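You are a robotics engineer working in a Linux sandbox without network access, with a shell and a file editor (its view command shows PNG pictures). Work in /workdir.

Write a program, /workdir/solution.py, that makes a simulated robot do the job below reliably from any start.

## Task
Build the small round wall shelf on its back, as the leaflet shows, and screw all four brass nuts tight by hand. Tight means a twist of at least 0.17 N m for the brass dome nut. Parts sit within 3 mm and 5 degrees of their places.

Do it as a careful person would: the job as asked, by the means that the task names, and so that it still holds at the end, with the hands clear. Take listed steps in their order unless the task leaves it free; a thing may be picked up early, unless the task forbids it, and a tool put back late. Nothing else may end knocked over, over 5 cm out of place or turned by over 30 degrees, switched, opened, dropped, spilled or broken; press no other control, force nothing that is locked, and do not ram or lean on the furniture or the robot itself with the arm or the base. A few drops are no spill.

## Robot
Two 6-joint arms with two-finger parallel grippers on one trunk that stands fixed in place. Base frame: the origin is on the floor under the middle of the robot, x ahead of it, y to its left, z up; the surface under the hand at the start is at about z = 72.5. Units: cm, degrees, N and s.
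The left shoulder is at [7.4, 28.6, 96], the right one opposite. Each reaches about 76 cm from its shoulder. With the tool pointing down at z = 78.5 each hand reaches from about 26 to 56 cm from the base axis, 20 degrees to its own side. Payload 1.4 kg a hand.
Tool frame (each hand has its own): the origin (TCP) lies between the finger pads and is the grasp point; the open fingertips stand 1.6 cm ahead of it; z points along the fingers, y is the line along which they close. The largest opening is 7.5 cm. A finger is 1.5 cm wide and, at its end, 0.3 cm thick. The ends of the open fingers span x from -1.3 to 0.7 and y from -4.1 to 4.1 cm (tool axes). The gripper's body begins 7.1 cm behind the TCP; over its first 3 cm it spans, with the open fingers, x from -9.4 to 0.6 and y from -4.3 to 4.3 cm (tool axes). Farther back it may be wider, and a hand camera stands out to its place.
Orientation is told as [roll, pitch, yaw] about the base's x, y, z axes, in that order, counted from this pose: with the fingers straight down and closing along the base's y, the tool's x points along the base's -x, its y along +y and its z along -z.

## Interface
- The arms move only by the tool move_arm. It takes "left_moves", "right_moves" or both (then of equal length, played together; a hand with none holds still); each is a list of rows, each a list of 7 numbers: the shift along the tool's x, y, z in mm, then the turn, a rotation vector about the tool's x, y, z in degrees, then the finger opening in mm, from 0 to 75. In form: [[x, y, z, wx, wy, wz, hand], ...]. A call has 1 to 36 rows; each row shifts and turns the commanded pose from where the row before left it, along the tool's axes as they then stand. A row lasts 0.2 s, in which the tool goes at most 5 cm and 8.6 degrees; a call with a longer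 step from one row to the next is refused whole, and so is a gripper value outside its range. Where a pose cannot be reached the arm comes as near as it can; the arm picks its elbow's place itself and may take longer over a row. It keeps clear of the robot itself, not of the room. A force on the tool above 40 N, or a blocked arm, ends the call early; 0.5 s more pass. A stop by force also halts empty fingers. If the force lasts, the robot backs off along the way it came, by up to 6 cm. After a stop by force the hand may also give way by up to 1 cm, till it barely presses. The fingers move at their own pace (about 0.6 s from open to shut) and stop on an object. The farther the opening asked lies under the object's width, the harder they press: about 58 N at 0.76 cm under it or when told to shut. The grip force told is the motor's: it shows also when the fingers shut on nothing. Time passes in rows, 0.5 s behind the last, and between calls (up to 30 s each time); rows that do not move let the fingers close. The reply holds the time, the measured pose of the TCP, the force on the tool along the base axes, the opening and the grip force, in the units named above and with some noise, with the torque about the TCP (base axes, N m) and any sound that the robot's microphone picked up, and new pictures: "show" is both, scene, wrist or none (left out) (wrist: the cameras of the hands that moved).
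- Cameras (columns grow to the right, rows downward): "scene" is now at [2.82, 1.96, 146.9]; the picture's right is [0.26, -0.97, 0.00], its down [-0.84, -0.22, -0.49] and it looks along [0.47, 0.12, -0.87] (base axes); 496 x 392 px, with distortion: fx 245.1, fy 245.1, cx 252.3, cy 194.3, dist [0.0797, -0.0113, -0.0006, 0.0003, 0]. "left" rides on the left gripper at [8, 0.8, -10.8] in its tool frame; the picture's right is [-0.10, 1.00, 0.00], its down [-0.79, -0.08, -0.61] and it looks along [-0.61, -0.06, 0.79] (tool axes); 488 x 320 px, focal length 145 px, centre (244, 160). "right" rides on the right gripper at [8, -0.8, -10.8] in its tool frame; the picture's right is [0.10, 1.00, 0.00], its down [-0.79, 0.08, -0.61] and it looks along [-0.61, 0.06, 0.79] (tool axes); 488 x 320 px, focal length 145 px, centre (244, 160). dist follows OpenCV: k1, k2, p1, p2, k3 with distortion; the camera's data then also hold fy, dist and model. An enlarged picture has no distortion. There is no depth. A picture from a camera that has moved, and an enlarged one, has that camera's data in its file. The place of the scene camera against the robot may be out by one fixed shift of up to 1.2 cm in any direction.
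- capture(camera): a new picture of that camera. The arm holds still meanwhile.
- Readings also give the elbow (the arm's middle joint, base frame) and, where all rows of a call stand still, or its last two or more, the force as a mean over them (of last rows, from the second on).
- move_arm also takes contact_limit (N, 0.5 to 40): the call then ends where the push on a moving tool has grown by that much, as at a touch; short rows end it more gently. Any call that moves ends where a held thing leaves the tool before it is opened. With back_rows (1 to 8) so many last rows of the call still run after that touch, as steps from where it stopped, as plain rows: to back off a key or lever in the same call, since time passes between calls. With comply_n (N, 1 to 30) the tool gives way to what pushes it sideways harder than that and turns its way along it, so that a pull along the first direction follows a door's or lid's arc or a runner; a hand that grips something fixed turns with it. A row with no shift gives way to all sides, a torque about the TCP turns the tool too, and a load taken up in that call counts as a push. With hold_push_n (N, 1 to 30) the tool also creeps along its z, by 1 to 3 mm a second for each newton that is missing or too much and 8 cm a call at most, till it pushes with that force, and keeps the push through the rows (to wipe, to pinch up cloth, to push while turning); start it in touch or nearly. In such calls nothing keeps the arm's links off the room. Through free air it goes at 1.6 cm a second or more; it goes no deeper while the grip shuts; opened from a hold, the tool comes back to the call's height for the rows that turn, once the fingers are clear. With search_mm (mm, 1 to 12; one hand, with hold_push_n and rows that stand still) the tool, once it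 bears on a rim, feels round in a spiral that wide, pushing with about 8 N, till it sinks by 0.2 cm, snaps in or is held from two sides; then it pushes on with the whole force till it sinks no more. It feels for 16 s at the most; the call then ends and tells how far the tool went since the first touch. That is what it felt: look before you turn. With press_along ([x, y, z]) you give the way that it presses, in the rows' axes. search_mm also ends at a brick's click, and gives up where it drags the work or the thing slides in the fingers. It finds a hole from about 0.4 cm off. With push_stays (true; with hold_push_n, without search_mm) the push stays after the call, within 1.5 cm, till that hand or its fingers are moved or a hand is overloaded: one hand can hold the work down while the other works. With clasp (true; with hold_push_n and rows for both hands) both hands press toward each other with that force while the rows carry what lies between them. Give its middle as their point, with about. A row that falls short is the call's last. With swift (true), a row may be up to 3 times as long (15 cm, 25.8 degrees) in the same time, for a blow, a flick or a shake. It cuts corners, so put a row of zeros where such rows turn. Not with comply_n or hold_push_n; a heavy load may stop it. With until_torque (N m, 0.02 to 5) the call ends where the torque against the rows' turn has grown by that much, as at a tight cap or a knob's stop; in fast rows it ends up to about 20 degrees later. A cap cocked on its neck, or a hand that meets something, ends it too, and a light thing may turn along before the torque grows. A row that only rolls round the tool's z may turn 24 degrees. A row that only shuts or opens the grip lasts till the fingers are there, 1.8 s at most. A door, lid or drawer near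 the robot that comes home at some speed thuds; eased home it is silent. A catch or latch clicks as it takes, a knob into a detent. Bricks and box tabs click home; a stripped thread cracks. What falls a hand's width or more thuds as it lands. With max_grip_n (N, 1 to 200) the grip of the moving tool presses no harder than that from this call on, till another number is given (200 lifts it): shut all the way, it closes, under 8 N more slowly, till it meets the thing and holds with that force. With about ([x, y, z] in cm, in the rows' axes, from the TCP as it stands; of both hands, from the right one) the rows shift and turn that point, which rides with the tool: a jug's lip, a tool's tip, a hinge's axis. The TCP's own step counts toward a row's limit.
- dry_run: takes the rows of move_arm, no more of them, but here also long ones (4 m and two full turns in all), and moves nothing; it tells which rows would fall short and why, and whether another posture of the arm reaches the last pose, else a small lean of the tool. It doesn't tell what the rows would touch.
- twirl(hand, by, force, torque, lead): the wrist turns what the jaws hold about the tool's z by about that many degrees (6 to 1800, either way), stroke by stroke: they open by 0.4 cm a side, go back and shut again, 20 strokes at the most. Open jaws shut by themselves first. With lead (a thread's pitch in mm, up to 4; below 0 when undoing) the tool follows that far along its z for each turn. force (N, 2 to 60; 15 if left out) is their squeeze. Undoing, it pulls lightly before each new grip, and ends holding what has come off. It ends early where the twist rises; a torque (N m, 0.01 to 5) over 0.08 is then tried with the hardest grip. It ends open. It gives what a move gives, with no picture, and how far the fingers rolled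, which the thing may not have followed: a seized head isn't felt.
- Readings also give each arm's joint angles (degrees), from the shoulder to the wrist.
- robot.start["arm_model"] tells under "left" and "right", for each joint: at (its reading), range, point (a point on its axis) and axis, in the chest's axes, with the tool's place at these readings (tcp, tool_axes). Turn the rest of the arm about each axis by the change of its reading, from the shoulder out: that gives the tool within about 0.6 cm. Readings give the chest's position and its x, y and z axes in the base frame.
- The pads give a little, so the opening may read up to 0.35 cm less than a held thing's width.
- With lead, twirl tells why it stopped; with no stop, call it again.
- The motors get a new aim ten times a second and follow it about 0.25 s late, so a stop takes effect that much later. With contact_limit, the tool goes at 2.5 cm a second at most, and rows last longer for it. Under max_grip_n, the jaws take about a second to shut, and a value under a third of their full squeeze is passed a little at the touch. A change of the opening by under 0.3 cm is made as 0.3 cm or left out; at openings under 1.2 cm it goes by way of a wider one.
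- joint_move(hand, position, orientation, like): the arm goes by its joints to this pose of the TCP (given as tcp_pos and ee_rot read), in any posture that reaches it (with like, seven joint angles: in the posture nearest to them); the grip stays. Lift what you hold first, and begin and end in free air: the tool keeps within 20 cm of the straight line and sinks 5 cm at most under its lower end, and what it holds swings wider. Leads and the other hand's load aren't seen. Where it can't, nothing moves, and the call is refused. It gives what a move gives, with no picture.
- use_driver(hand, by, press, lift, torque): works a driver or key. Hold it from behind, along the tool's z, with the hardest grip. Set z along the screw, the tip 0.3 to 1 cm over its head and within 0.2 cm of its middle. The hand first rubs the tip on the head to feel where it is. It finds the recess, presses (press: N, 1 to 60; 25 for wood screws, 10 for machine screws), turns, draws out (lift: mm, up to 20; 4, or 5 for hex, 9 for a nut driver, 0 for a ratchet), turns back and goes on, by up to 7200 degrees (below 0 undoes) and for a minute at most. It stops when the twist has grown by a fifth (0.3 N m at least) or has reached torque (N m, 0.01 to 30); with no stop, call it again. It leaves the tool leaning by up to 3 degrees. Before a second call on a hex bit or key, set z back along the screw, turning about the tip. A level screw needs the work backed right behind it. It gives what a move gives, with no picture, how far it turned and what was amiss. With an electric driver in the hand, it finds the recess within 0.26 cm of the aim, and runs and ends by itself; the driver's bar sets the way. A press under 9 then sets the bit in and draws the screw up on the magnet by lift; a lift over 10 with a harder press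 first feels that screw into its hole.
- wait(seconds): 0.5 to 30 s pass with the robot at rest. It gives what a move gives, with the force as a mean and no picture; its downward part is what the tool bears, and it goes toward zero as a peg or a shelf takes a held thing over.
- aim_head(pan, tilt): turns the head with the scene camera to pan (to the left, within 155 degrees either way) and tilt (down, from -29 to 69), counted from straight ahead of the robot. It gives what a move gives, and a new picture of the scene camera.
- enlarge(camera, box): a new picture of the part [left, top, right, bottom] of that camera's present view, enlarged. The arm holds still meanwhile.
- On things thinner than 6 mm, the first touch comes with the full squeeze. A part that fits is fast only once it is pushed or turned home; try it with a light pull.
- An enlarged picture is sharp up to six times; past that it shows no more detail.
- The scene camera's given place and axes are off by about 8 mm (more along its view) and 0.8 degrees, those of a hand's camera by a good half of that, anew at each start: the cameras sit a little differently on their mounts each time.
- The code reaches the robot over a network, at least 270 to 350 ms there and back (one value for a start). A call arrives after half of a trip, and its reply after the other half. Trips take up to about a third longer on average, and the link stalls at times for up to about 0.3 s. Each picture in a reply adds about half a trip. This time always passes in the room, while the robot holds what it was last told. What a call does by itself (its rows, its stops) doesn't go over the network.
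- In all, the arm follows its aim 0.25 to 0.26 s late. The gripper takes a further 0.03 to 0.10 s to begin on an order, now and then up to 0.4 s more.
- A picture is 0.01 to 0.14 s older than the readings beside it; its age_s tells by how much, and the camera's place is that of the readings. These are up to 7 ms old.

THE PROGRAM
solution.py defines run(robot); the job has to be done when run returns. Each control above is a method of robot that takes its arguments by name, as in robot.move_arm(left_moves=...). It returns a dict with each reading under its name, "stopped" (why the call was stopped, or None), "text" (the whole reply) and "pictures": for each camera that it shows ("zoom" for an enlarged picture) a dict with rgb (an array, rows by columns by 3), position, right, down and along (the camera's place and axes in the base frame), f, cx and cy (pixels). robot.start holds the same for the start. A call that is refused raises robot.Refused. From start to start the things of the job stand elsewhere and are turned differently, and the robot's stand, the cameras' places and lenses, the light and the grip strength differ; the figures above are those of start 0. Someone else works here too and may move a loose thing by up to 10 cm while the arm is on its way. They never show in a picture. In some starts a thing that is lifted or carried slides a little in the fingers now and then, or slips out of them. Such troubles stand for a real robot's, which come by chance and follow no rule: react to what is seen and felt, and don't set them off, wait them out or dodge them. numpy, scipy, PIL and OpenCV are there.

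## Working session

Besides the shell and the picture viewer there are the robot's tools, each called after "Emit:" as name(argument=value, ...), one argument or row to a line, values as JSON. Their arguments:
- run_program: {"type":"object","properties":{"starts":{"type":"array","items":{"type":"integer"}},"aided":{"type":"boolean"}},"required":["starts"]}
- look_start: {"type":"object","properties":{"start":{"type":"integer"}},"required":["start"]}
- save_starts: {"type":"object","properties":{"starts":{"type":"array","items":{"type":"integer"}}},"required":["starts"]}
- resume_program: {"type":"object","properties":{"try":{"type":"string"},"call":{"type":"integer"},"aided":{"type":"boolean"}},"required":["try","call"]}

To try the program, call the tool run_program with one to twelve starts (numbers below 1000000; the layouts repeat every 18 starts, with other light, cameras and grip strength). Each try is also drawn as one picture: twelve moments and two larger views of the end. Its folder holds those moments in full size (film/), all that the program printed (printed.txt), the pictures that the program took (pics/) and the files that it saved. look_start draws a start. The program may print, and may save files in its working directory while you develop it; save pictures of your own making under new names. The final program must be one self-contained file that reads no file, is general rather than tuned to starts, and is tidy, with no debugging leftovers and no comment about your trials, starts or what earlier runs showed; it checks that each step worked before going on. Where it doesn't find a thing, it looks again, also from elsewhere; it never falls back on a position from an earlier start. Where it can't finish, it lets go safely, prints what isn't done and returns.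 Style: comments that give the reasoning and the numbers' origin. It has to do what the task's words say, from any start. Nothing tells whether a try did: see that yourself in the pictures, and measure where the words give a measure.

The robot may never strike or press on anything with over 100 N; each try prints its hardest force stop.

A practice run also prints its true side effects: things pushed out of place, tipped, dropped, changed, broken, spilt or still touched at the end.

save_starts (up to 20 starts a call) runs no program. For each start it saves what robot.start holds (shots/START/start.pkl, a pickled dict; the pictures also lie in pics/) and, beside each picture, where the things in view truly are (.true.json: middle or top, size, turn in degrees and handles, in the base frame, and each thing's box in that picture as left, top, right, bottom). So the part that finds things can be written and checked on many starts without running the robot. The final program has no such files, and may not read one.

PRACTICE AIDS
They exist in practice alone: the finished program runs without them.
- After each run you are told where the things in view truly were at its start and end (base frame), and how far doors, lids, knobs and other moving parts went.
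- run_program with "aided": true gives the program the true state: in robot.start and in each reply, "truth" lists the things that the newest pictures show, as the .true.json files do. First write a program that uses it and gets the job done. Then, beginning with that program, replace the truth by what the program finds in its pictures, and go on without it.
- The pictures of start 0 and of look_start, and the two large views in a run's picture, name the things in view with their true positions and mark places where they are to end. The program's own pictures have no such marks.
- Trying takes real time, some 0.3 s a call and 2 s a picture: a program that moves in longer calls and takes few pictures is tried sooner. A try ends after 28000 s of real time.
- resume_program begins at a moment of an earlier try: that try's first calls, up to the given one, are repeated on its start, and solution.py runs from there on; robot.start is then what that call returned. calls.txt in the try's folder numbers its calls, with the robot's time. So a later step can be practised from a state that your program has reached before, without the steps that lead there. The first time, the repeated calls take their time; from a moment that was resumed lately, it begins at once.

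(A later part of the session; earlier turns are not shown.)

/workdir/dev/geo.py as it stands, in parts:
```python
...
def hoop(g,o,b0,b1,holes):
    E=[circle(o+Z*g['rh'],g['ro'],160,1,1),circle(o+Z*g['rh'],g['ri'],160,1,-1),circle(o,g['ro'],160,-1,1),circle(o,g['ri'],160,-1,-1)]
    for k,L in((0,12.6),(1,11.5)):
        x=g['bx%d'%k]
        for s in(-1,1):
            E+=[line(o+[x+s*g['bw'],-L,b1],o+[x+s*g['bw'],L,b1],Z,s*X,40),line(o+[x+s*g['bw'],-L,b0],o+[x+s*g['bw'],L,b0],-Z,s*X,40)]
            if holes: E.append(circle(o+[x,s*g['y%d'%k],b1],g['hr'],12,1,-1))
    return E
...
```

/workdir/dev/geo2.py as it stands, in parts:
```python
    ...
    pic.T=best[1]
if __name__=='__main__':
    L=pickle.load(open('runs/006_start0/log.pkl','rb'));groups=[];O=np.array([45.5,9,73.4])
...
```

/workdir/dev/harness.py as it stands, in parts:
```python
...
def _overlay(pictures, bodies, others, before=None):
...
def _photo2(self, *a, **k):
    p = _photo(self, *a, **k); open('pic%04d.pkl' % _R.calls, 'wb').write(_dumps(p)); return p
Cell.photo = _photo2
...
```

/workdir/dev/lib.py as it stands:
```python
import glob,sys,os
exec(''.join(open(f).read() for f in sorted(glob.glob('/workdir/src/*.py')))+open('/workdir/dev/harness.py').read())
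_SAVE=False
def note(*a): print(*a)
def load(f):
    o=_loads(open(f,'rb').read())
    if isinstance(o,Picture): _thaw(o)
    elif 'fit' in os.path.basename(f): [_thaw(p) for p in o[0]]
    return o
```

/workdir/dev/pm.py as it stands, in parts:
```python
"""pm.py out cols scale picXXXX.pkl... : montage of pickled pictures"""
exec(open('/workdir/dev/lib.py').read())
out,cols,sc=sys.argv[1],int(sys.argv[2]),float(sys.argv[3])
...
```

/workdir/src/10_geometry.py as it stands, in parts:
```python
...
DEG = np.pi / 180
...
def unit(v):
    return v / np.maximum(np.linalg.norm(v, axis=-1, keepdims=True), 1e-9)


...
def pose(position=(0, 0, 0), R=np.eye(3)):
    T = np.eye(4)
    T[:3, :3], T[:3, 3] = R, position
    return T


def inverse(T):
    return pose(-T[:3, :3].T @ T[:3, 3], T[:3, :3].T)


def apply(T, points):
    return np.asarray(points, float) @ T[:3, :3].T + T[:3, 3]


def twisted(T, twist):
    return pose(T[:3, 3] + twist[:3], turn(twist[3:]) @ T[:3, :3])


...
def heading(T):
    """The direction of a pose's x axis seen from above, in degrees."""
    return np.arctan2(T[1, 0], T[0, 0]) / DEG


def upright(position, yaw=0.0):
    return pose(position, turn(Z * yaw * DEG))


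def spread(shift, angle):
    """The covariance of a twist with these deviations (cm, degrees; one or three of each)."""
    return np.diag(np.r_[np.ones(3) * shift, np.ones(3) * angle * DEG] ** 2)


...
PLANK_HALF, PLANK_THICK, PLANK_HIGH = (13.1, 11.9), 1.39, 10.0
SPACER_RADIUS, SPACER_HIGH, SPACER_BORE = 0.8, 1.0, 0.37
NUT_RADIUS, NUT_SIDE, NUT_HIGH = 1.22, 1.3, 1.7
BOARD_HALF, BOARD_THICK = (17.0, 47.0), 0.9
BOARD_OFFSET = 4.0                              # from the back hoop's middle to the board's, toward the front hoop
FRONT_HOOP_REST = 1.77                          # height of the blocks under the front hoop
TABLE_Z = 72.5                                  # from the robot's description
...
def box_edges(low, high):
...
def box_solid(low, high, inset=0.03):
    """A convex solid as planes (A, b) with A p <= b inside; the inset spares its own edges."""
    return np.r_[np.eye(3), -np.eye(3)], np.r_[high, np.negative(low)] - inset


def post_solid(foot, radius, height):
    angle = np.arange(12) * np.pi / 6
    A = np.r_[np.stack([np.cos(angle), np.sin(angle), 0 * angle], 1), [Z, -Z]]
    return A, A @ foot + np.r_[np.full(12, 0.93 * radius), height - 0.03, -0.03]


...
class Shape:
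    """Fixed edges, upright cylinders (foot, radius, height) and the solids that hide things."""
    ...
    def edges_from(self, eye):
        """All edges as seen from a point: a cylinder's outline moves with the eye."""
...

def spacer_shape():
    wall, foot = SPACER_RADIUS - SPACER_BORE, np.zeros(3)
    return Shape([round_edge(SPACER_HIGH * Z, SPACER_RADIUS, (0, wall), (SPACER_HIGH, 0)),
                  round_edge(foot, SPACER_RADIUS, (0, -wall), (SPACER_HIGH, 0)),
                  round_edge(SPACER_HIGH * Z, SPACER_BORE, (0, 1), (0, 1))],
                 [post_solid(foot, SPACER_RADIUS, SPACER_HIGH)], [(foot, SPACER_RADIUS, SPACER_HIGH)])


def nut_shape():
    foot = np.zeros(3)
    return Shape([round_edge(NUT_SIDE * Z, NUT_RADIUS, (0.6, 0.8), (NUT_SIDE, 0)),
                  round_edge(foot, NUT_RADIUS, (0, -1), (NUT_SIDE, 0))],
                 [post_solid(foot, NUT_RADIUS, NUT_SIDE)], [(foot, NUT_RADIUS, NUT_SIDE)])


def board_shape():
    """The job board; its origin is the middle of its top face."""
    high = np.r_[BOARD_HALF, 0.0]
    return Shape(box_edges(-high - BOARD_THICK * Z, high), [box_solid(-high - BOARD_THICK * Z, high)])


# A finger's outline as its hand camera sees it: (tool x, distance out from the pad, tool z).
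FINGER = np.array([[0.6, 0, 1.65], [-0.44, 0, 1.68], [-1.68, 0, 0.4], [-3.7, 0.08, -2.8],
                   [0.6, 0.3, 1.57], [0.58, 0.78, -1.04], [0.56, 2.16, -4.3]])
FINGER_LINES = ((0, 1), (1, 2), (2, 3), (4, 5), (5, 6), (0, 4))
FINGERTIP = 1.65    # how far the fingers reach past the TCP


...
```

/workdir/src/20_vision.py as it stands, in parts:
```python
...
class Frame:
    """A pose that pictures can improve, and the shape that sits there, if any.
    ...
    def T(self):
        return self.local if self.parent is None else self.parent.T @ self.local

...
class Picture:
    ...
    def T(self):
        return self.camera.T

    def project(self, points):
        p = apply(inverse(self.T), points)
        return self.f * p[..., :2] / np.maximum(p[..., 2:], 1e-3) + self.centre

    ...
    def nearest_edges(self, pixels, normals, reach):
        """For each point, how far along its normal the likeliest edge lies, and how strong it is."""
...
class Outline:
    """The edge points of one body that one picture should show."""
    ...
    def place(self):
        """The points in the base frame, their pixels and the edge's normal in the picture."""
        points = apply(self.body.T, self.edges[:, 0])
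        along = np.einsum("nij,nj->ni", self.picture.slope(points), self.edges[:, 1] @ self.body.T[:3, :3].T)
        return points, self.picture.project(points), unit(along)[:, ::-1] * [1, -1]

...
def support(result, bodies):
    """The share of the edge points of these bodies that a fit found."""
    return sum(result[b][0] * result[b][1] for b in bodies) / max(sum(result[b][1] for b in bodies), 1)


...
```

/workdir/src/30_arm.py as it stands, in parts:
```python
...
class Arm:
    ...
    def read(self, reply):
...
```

View /workdir/pics/m.png

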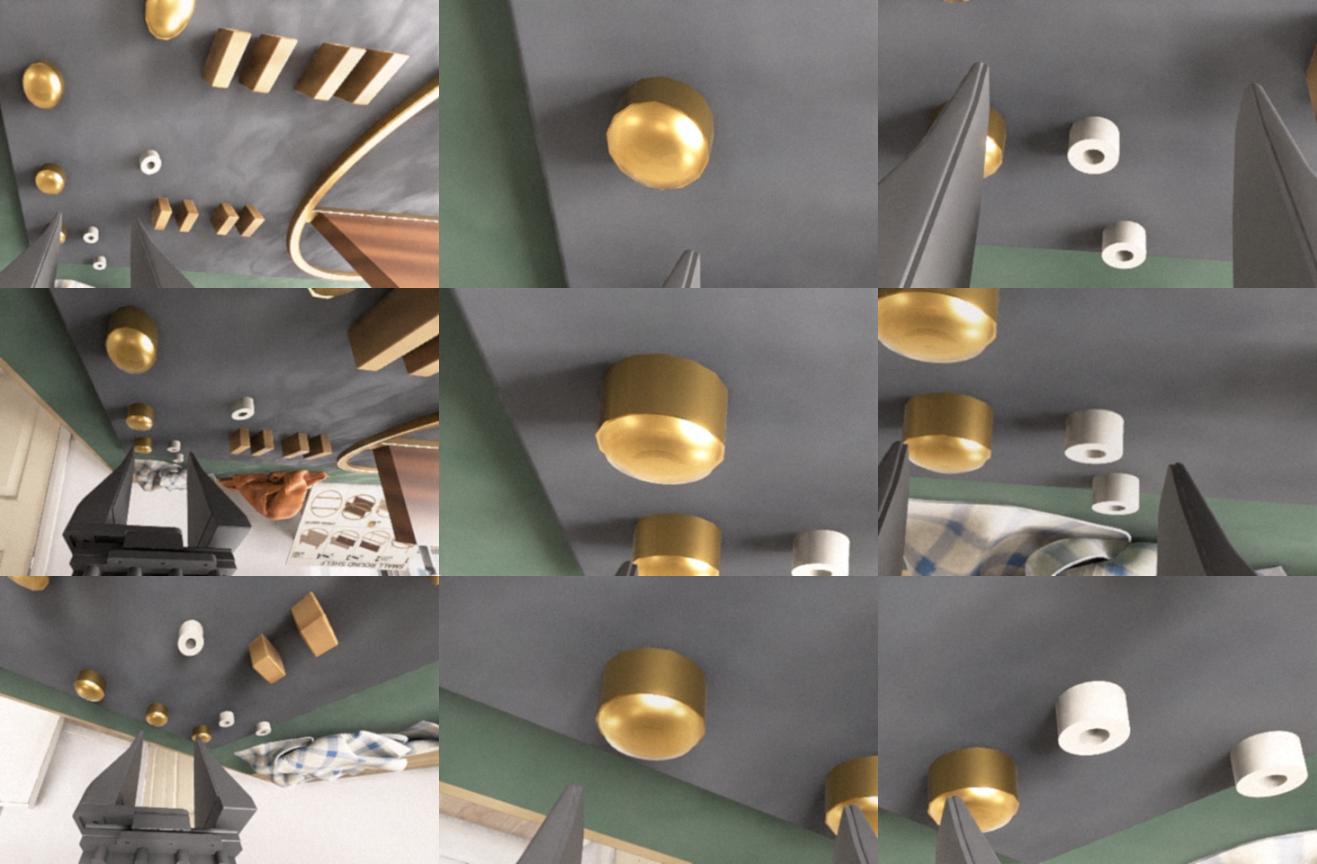

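```bash
cd /workdir; cat > dev/geo3.py <<'E'
exec(open('/workdir/dev/lib.py').read())
from scipy.optimize import least_squares
D='runs/017_start0/'
j,_=load(D+'ck0104.pkl')
print('board',j.board.T[:3,3],heading(j.board.T),'hoop',j.hoop.T[:3,3])
def solve(make,p0,pics,rounds=(8,5,3,2,2),sig=None):
    p=np.array(p0,float)
    for reach in rounds:
        bs=make(p); os_=[]
        for pi,pic in enumerate(pics):
            for bi,b in enumerate(bs[pi]):
                eye=apply(inverse(b.T),pic.T[:3,3]); alle=b.shape.edges_from(eye)
                o=Outline(pic,b,bs[pi])
                if len(o.edges)<3: continue
                idx=[np.flatnonzero((alle[:,0]==e[0]).all(1)&(alle[:,1]==e[1]).all(1))[0] for e in o.edges]
                _,px,n=o.place(); off,st=pic.nearest_edges(px,n,reach)
                os_.append((pi,bi,idx,px+off[:,None]*n,n,np.sqrt(o.weight*(st/15).clip(0,1))))
        def res(q):
            bs=make(q); r=[]
            for pi,bi,idx,f,n,w in os_:
                b=bs[pi][bi];pic=pics[pi]
                e=b.shape.edges_from(apply(inverse(b.T),pic.T[:3,3]))[idx]
                r.append(((pic.project(apply(b.T,e[:,0]))-f)*n).sum(1)*w)
            r.append((q-p0)/sig)
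            return np.concatenate(r)
        s=least_squares(res,p,loss='cauchy',f_scale=0.25*reach,diff_step=None,x_scale=0.1); p=s.x
    print('rms',np.sqrt(np.mean(s.fun**2)),len(s.fun))
    return p
# fixed sample counts
_se=straight_edge
def straight_edge(a,b,f1,f2,trim=0.12):
    a,b=np.asarray(a,float),np.asarray(b,float); L=np.linalg.norm(b-a); al=np.linspace(trim,L-trim,8)
    return np.stack(np.broadcast_arrays(a+al[:,None]*unit(b-a),unit(b-a),f1,f2),1)
def round_edge(centre,radius,f1,f2):
    angle=(np.arange(48)+.5)*2*np.pi/48; out=np.stack([np.cos(angle),np.sin(angle),0*angle],1)
    return np.stack([centre+radius*out,np.cross(Z,out),f1[0]*out+f1[1]*Z,f2[0]*out+f2[1]*Z],1)
if __name__=='__main__':
    pics=[load(D+'pic%04d.pkl'%k) for k in (102,107,112,117,101,106,116)]
    def make(q):
        B=j.board.T@upright([q[0],q[1],0],q[2]); out=[]
        bl=[Frame(B@pose([sx*q[3],y+sy*q[5],0]),shape=Shape(box_edges(np.array([-q[6],-q[7],0]),np.array([q[6],q[7],q[8]])),[box_solid(np.array([-q[6],-q[7],0]),np.array([q[6],q[7],q[8]]))])) for sx in (-1,1) for y in (-25,-25-q[4]) for sy in (-1,1)]
        for k in range(len(pics)):
            S=twisted(B,np.r_[q[9+6*k:12+6*k],q[12+6*k:15+6*k]*DEG])@inverse(B)
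            out.append([Frame(S@b.T,shape=b.shape) for b in bl])
        return out
    p0=np.r_[0,0,0,6.5,6.5,1.25,1.2,.5,2.2,np.zeros(6*len(pics))]
    sig=np.r_[np.ones(9)*.5,np.tile([.04,.04,.02,.1,.1,.1],len(pics))]
    p=solve(make,p0,pics,(12,8,5,3,2,2),sig); print(p[:9].round(3)); print(p[9:].reshape(-1,6))
    b=make(p); cv2.imwrite('pics/m.png',_overlay(pics[:1],b[0],[])[:640])
E
python3 dev/geo3.py
```

```text
board [45.23 12.51 73.4 ] -0.18842827308134377 hoop [45.14  8.42 73.41]
rms 0.43600909394705106 1831
[-0.13  0.02 -0.02  6.03  6.53  1.29  1.19  0.5   2.13]
[[ 0.19 -0.04  0.   -0.02 -0.19 -0.02]
 [ 0.21 -0.01  0.   -0.09 -0.21  0.04]
 [-0.01  0.01 -0.    0.06 -0.02 -0.02]
 [ 0.08  0.01  0.   -0.05  0.06  0.02]
 [-0.   -0.11 -0.    0.21  0.   -0.  ]
 [ 0.22 -0.13  0.   -0.02 -0.05  0.  ]
 [-0.01  0.03 -0.    0.01  0.   -0.  ]]
```

View /workdir/pics/m.png

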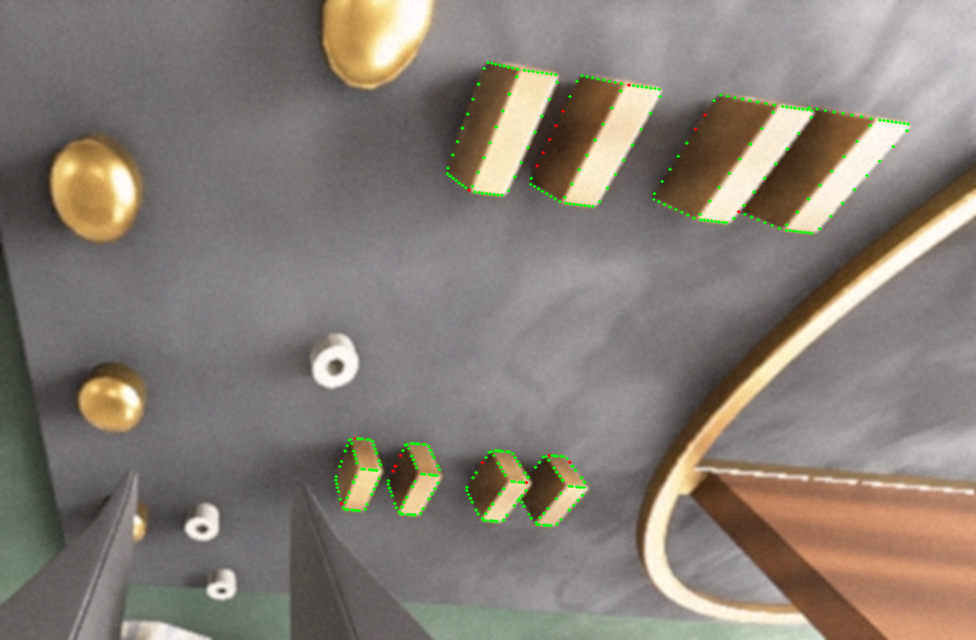

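```bash
cd /workdir; cat > dev/geo4.py <<'E'
src=open('/workdir/dev/geo3.py').read().split("if __name__")[0]
exec(src)
def blocks(B):
    lo,hi=np.array([-1.2,-.5,0]),np.array([1.2,.5,2.18])
    return [Frame(B@pose([sx*6.0,y+sy*1.3,0]),shape=Shape(box_edges(lo,hi),[box_solid(lo,hi)])) for sx in (-1,1) for y in (-25,-31.5) for sy in (-1,1)]
bl=blocks(j.board.T)
pics=[]
for k in (102,107,112,117):
    p=load(D+'pic%04d.pkl'%k); w=load(D+'pic%04d.pkl'%(k-1)); w.camera=p.camera
    t=p.camera.parent; t.cov=spread(.2,.3)
    r=_fit([p,w],bl+[j.board,j.hoop],[t],coarse=False); print(support(r,bl),np.sqrt(np.diag(t.cov)))
    row=[]
    for m in (1,2):
        q=load(D+'pic%04d.pkl'%(k+m)); q.camera=p.camera; row.append(q)
    pics.append(row)
B=j.board.T
def run_(name,idx,at,p0s,shape):
    P=[r[idx] for r in pics]; n=len(p0s)
    def make(q):
        return [[Frame(B@pose([at[0]+q[n]+q[n+2+3*k],at[1]+q[n+1]+q[n+3+3*k],q[n+4+3*k]]),shape=shape(q))] for k in range(4)]
    p0=np.r_[p0s,0,0,np.zeros(12)]; sig=np.r_[np.ones(n+2)*.5,np.tile([.03,.03,.01],4)]
    p=solve(make,p0,P,(16,10,6,3,2,2),sig); print(name,p[:n+2].round(3),p[n+2:].round(2))
    b=make(p); ims=[]
    for k in range(4):
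        im=_overlay(P[k:k+1],b[k],[]); c=(P[k].project(b[k][0].T[:3,3]+.6*Z)*2).astype(int); im=np.pad(im,((170,170),(170,170),(0,0))); ims.append(im[c[1]:c[1]+340,c[0]:c[0]+340])
    return np.hstack(ims)
def nut(q):
    f=np.zeros(3); return Shape([round_edge(q[1]*Z,q[0],(.3,.95),(q[1],0)),round_edge(f,q[0],(0,-1),(q[1],0))],[post_solid(f,q[0],q[1]),post_solid(f,.8,1.6)],[(f,q[0],q[1])])
def sp(q):
    f=np.zeros(3); return Shape([round_edge(q[1]*Z,q[0],(0,.43),(1,0)),round_edge(f,q[0],(0,-1),(1,0)),round_edge(q[1]*Z,q[2],(0,1),(0,1))],[post_solid(f,q[0],q[1])],[(f,q[0],q[1])])
a=run_('nut',0,(3.5,-43.5),[1.22,1.3],nut); b=run_('spacer',1,(10.4,-39.4),[.8,1,.37],sp)
cv2.imwrite('pics/m.png',np.vstack([a,b]))
E
python3 dev/geo4.py
```

```text
board [45.23 12.51 73.4 ] -0.18842827308134377 hoop [45.14  8.42 73.41]
0.9217877094972067 [0.02 0.01 0.02 0.   0.   0.  ]
0.9099307159353349 [0.02 0.02 0.02 0.   0.   0.  ]
0.9566929133858267 [0.04 0.02 0.03 0.   0.   0.  ]
0.9349112426035503 [0.02 0.02 0.02 0.   0.   0.  ]
rms 0.6471600083939738 338
nut [ 1.24  1.24  0.06 -0.09] [-0.03  0.01 -0.    0.01  0.    0.   -0.07 -0.09  0.    0.   -0.02  0.  ]
rms 0.3917389625553122 550
spacer [ 0.81  1.01  0.35  0.09 -0.07] [ 0.   -0.01  0.    0.    0.02  0.   -0.09  0.01  0.05  0.   -0.01 -0.  ]
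```

View /workdir/pics/m.png

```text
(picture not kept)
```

```bash
cd /workdir; python3 - <<'E'
import re
p='src/10_geometry.py'; s=open(p).read()
s=s.replace('''SPACER_RADIUS, SPACER_HIGH, SPACER_BORE = 0.8, 1.0, 0.37
NUT_RADIUS, NUT_SIDE, NUT_HIGH = 1.22, 1.3, 1.7
''','''SPACER_RADIUS, SPACER_HIGH, SPACER_BORE = 0.805, 1.0, 0.355
NUT_RADIUS, NUT_SIDE, NUT_HIGH = 1.24, 1.24, 1.7
''')
s=s.replace('''FRONT_HOOP_REST = 1.77 ''','''HOLDER_HALF = np.array([1.2, 0.5, 1.09])        # the blocks between which the planks stand, on the board
HOLDERS = [(x, y + gap, HOLDER_HALF[2]) for x in (-6, 6) for y in (-25, -31.5) for gap in (-1.3, 1.3)]
FRONT_HOOP_REST = 1.77 ''')
a=s.index('def spacer_shape'); b=s.index('def board_shape')
s=s[:a]+'''def spacer_shape():
    wall, foot, edges = SPACER_RADIUS - SPACER_BORE, np.zeros(3), []
    for centre, up in ((SPACER_HIGH * Z, 1), (foot, -1)):
        edges += [round_edge(centre, SPACER_RADIUS, (0, up * wall), (SPACER_HIGH, 0)),
                  round_edge(centre, SPACER_BORE, (0, up), (0, up))]
    return Shape(edges, [post_solid(foot, SPACER_RADIUS, SPACER_HIGH)], [(foot, SPACER_RADIUS, SPACER_HIGH)])


def nut_shape():
    """The nut's twelve flats are taken as round; its dome only hides things."""
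    foot = np.zeros(3)
    return Shape([round_edge(NUT_SIDE * Z, NUT_RADIUS, (0.3, 0.95), (NUT_SIDE, 0)),
                  round_edge(foot, NUT_RADIUS, (0, -1), (NUT_SIDE, 0))],
                 [post_solid(foot, NUT_RADIUS, NUT_SIDE), post_solid(foot, 0.8, NUT_HIGH - 0.08)],
                 [(foot, NUT_RADIUS, NUT_SIDE)])


# The small parts: shape, radius and height of the side that the fingers hold.
SMALL = {"spacer": (spacer_shape(), SPACER_RADIUS, SPACER_HIGH), "nut": (nut_shape(), NUT_RADIUS, NUT_SIDE)}


def holders_shape():
    corners = [(centre - HOLDER_HALF, centre + HOLDER_HALF) for centre in HOLDERS]
    return Shape([edge for box in corners for edge in box_edges(*box)], [box_solid(*box) for box in corners])


'''+s[b:]
open(p,'w').write(s)
E
cat > dev/col.py <<'E'
exec(open('/workdir/dev/lib.py').read())
import json
# colour statistics at the true places, in the wide start pictures
for s in range(18):
    f=glob.glob(f'shots/{s}/pics/*scene.png')[0]; im=cv2.imread(f)[...,::-1].astype(float)
    t=json.load(open(f.replace('.png','.true.json')))['things']
    out={}
    for x in t:
        if 'box' not in x: continue
        l,tp,r,b=x['box']
        if 'spacer' in x['name'] and r-l>4 and b-tp>4:
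            c=im[tp:b+1,l:r+1].reshape(-1,3); out.setdefault('S',[]).append(c[np.argsort(-c.min(1))[:4]].mean(0))
        if 'nut' in x['name'] and r-l>6 and b-tp>6:
            c=im[tp+2:b-1,l+2:r-1].reshape(-1,3); out.setdefault('N',[]).append(np.median(c,0))
            out.setdefault('bg',[]).append(np.median(im[tp-5:b+6,l-5:r+6].reshape(-1,3),0))
    print(s,{k:np.median(v,0).astype(int).tolist() for k,v in out.items()})
E
python3 dev/col.py
```

```text
0 {'S': [156, 154, 149], 'N': [82, 66, 41], 'bg': [36, 34, 33]}
1 {}
2 {'S': [143, 134, 129], 'N': [119, 92, 53], 'bg': [48, 45, 45]}
3 {'S': [175, 175, 173], 'N': [119, 98, 62], 'bg': [53, 54, 56]}
4 {'S': [129, 121, 114], 'N': [110, 83, 46], 'bg': [40, 38, 35]}
5 {'S': [157, 151, 150], 'N': [138, 109, 69], 'bg': [52, 50, 53]}
6 {'S': [111, 102, 90], 'N': [133, 100, 56], 'bg': [56, 52, 47]}
7 {'S': [147, 135, 128], 'N': [132, 96, 56], 'bg': [62, 57, 54]}
8 {'S': [174, 166, 155], 'N': [136, 104, 59], 'bg': [58, 56, 53]}
9 {'S': [163, 149, 143], 'N': [162, 130, 86], 'bg': [71, 67, 67]}
10 {'S': [128, 123, 118], 'N': [87, 67, 34], 'bg': [30, 30, 29]}
11 {'S': [156, 148, 143], 'N': [144, 112, 73], 'bg': [57, 54, 54]}
12 {'S': [139, 131, 123], 'N': [136, 106, 61], 'bg': [58, 56, 54]}
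13 {'S': [156, 156, 154], 'N': [91, 74, 43], 'bg': [27, 27, 27]}
14 {'N': [99, 74, 42], 'bg': [36, 33, 30]}
15 {'S': [217, 197, 181], 'N': [127, 97, 59], 'bg': [87, 79, 67]}
16 {'S': [138, 133, 128], 'N': [107, 85, 50], 'bg': [46, 45, 45]}
17 {'S': [203, 187, 174], 'N': [136, 101, 60], 'bg': [63, 57, 54]}
```

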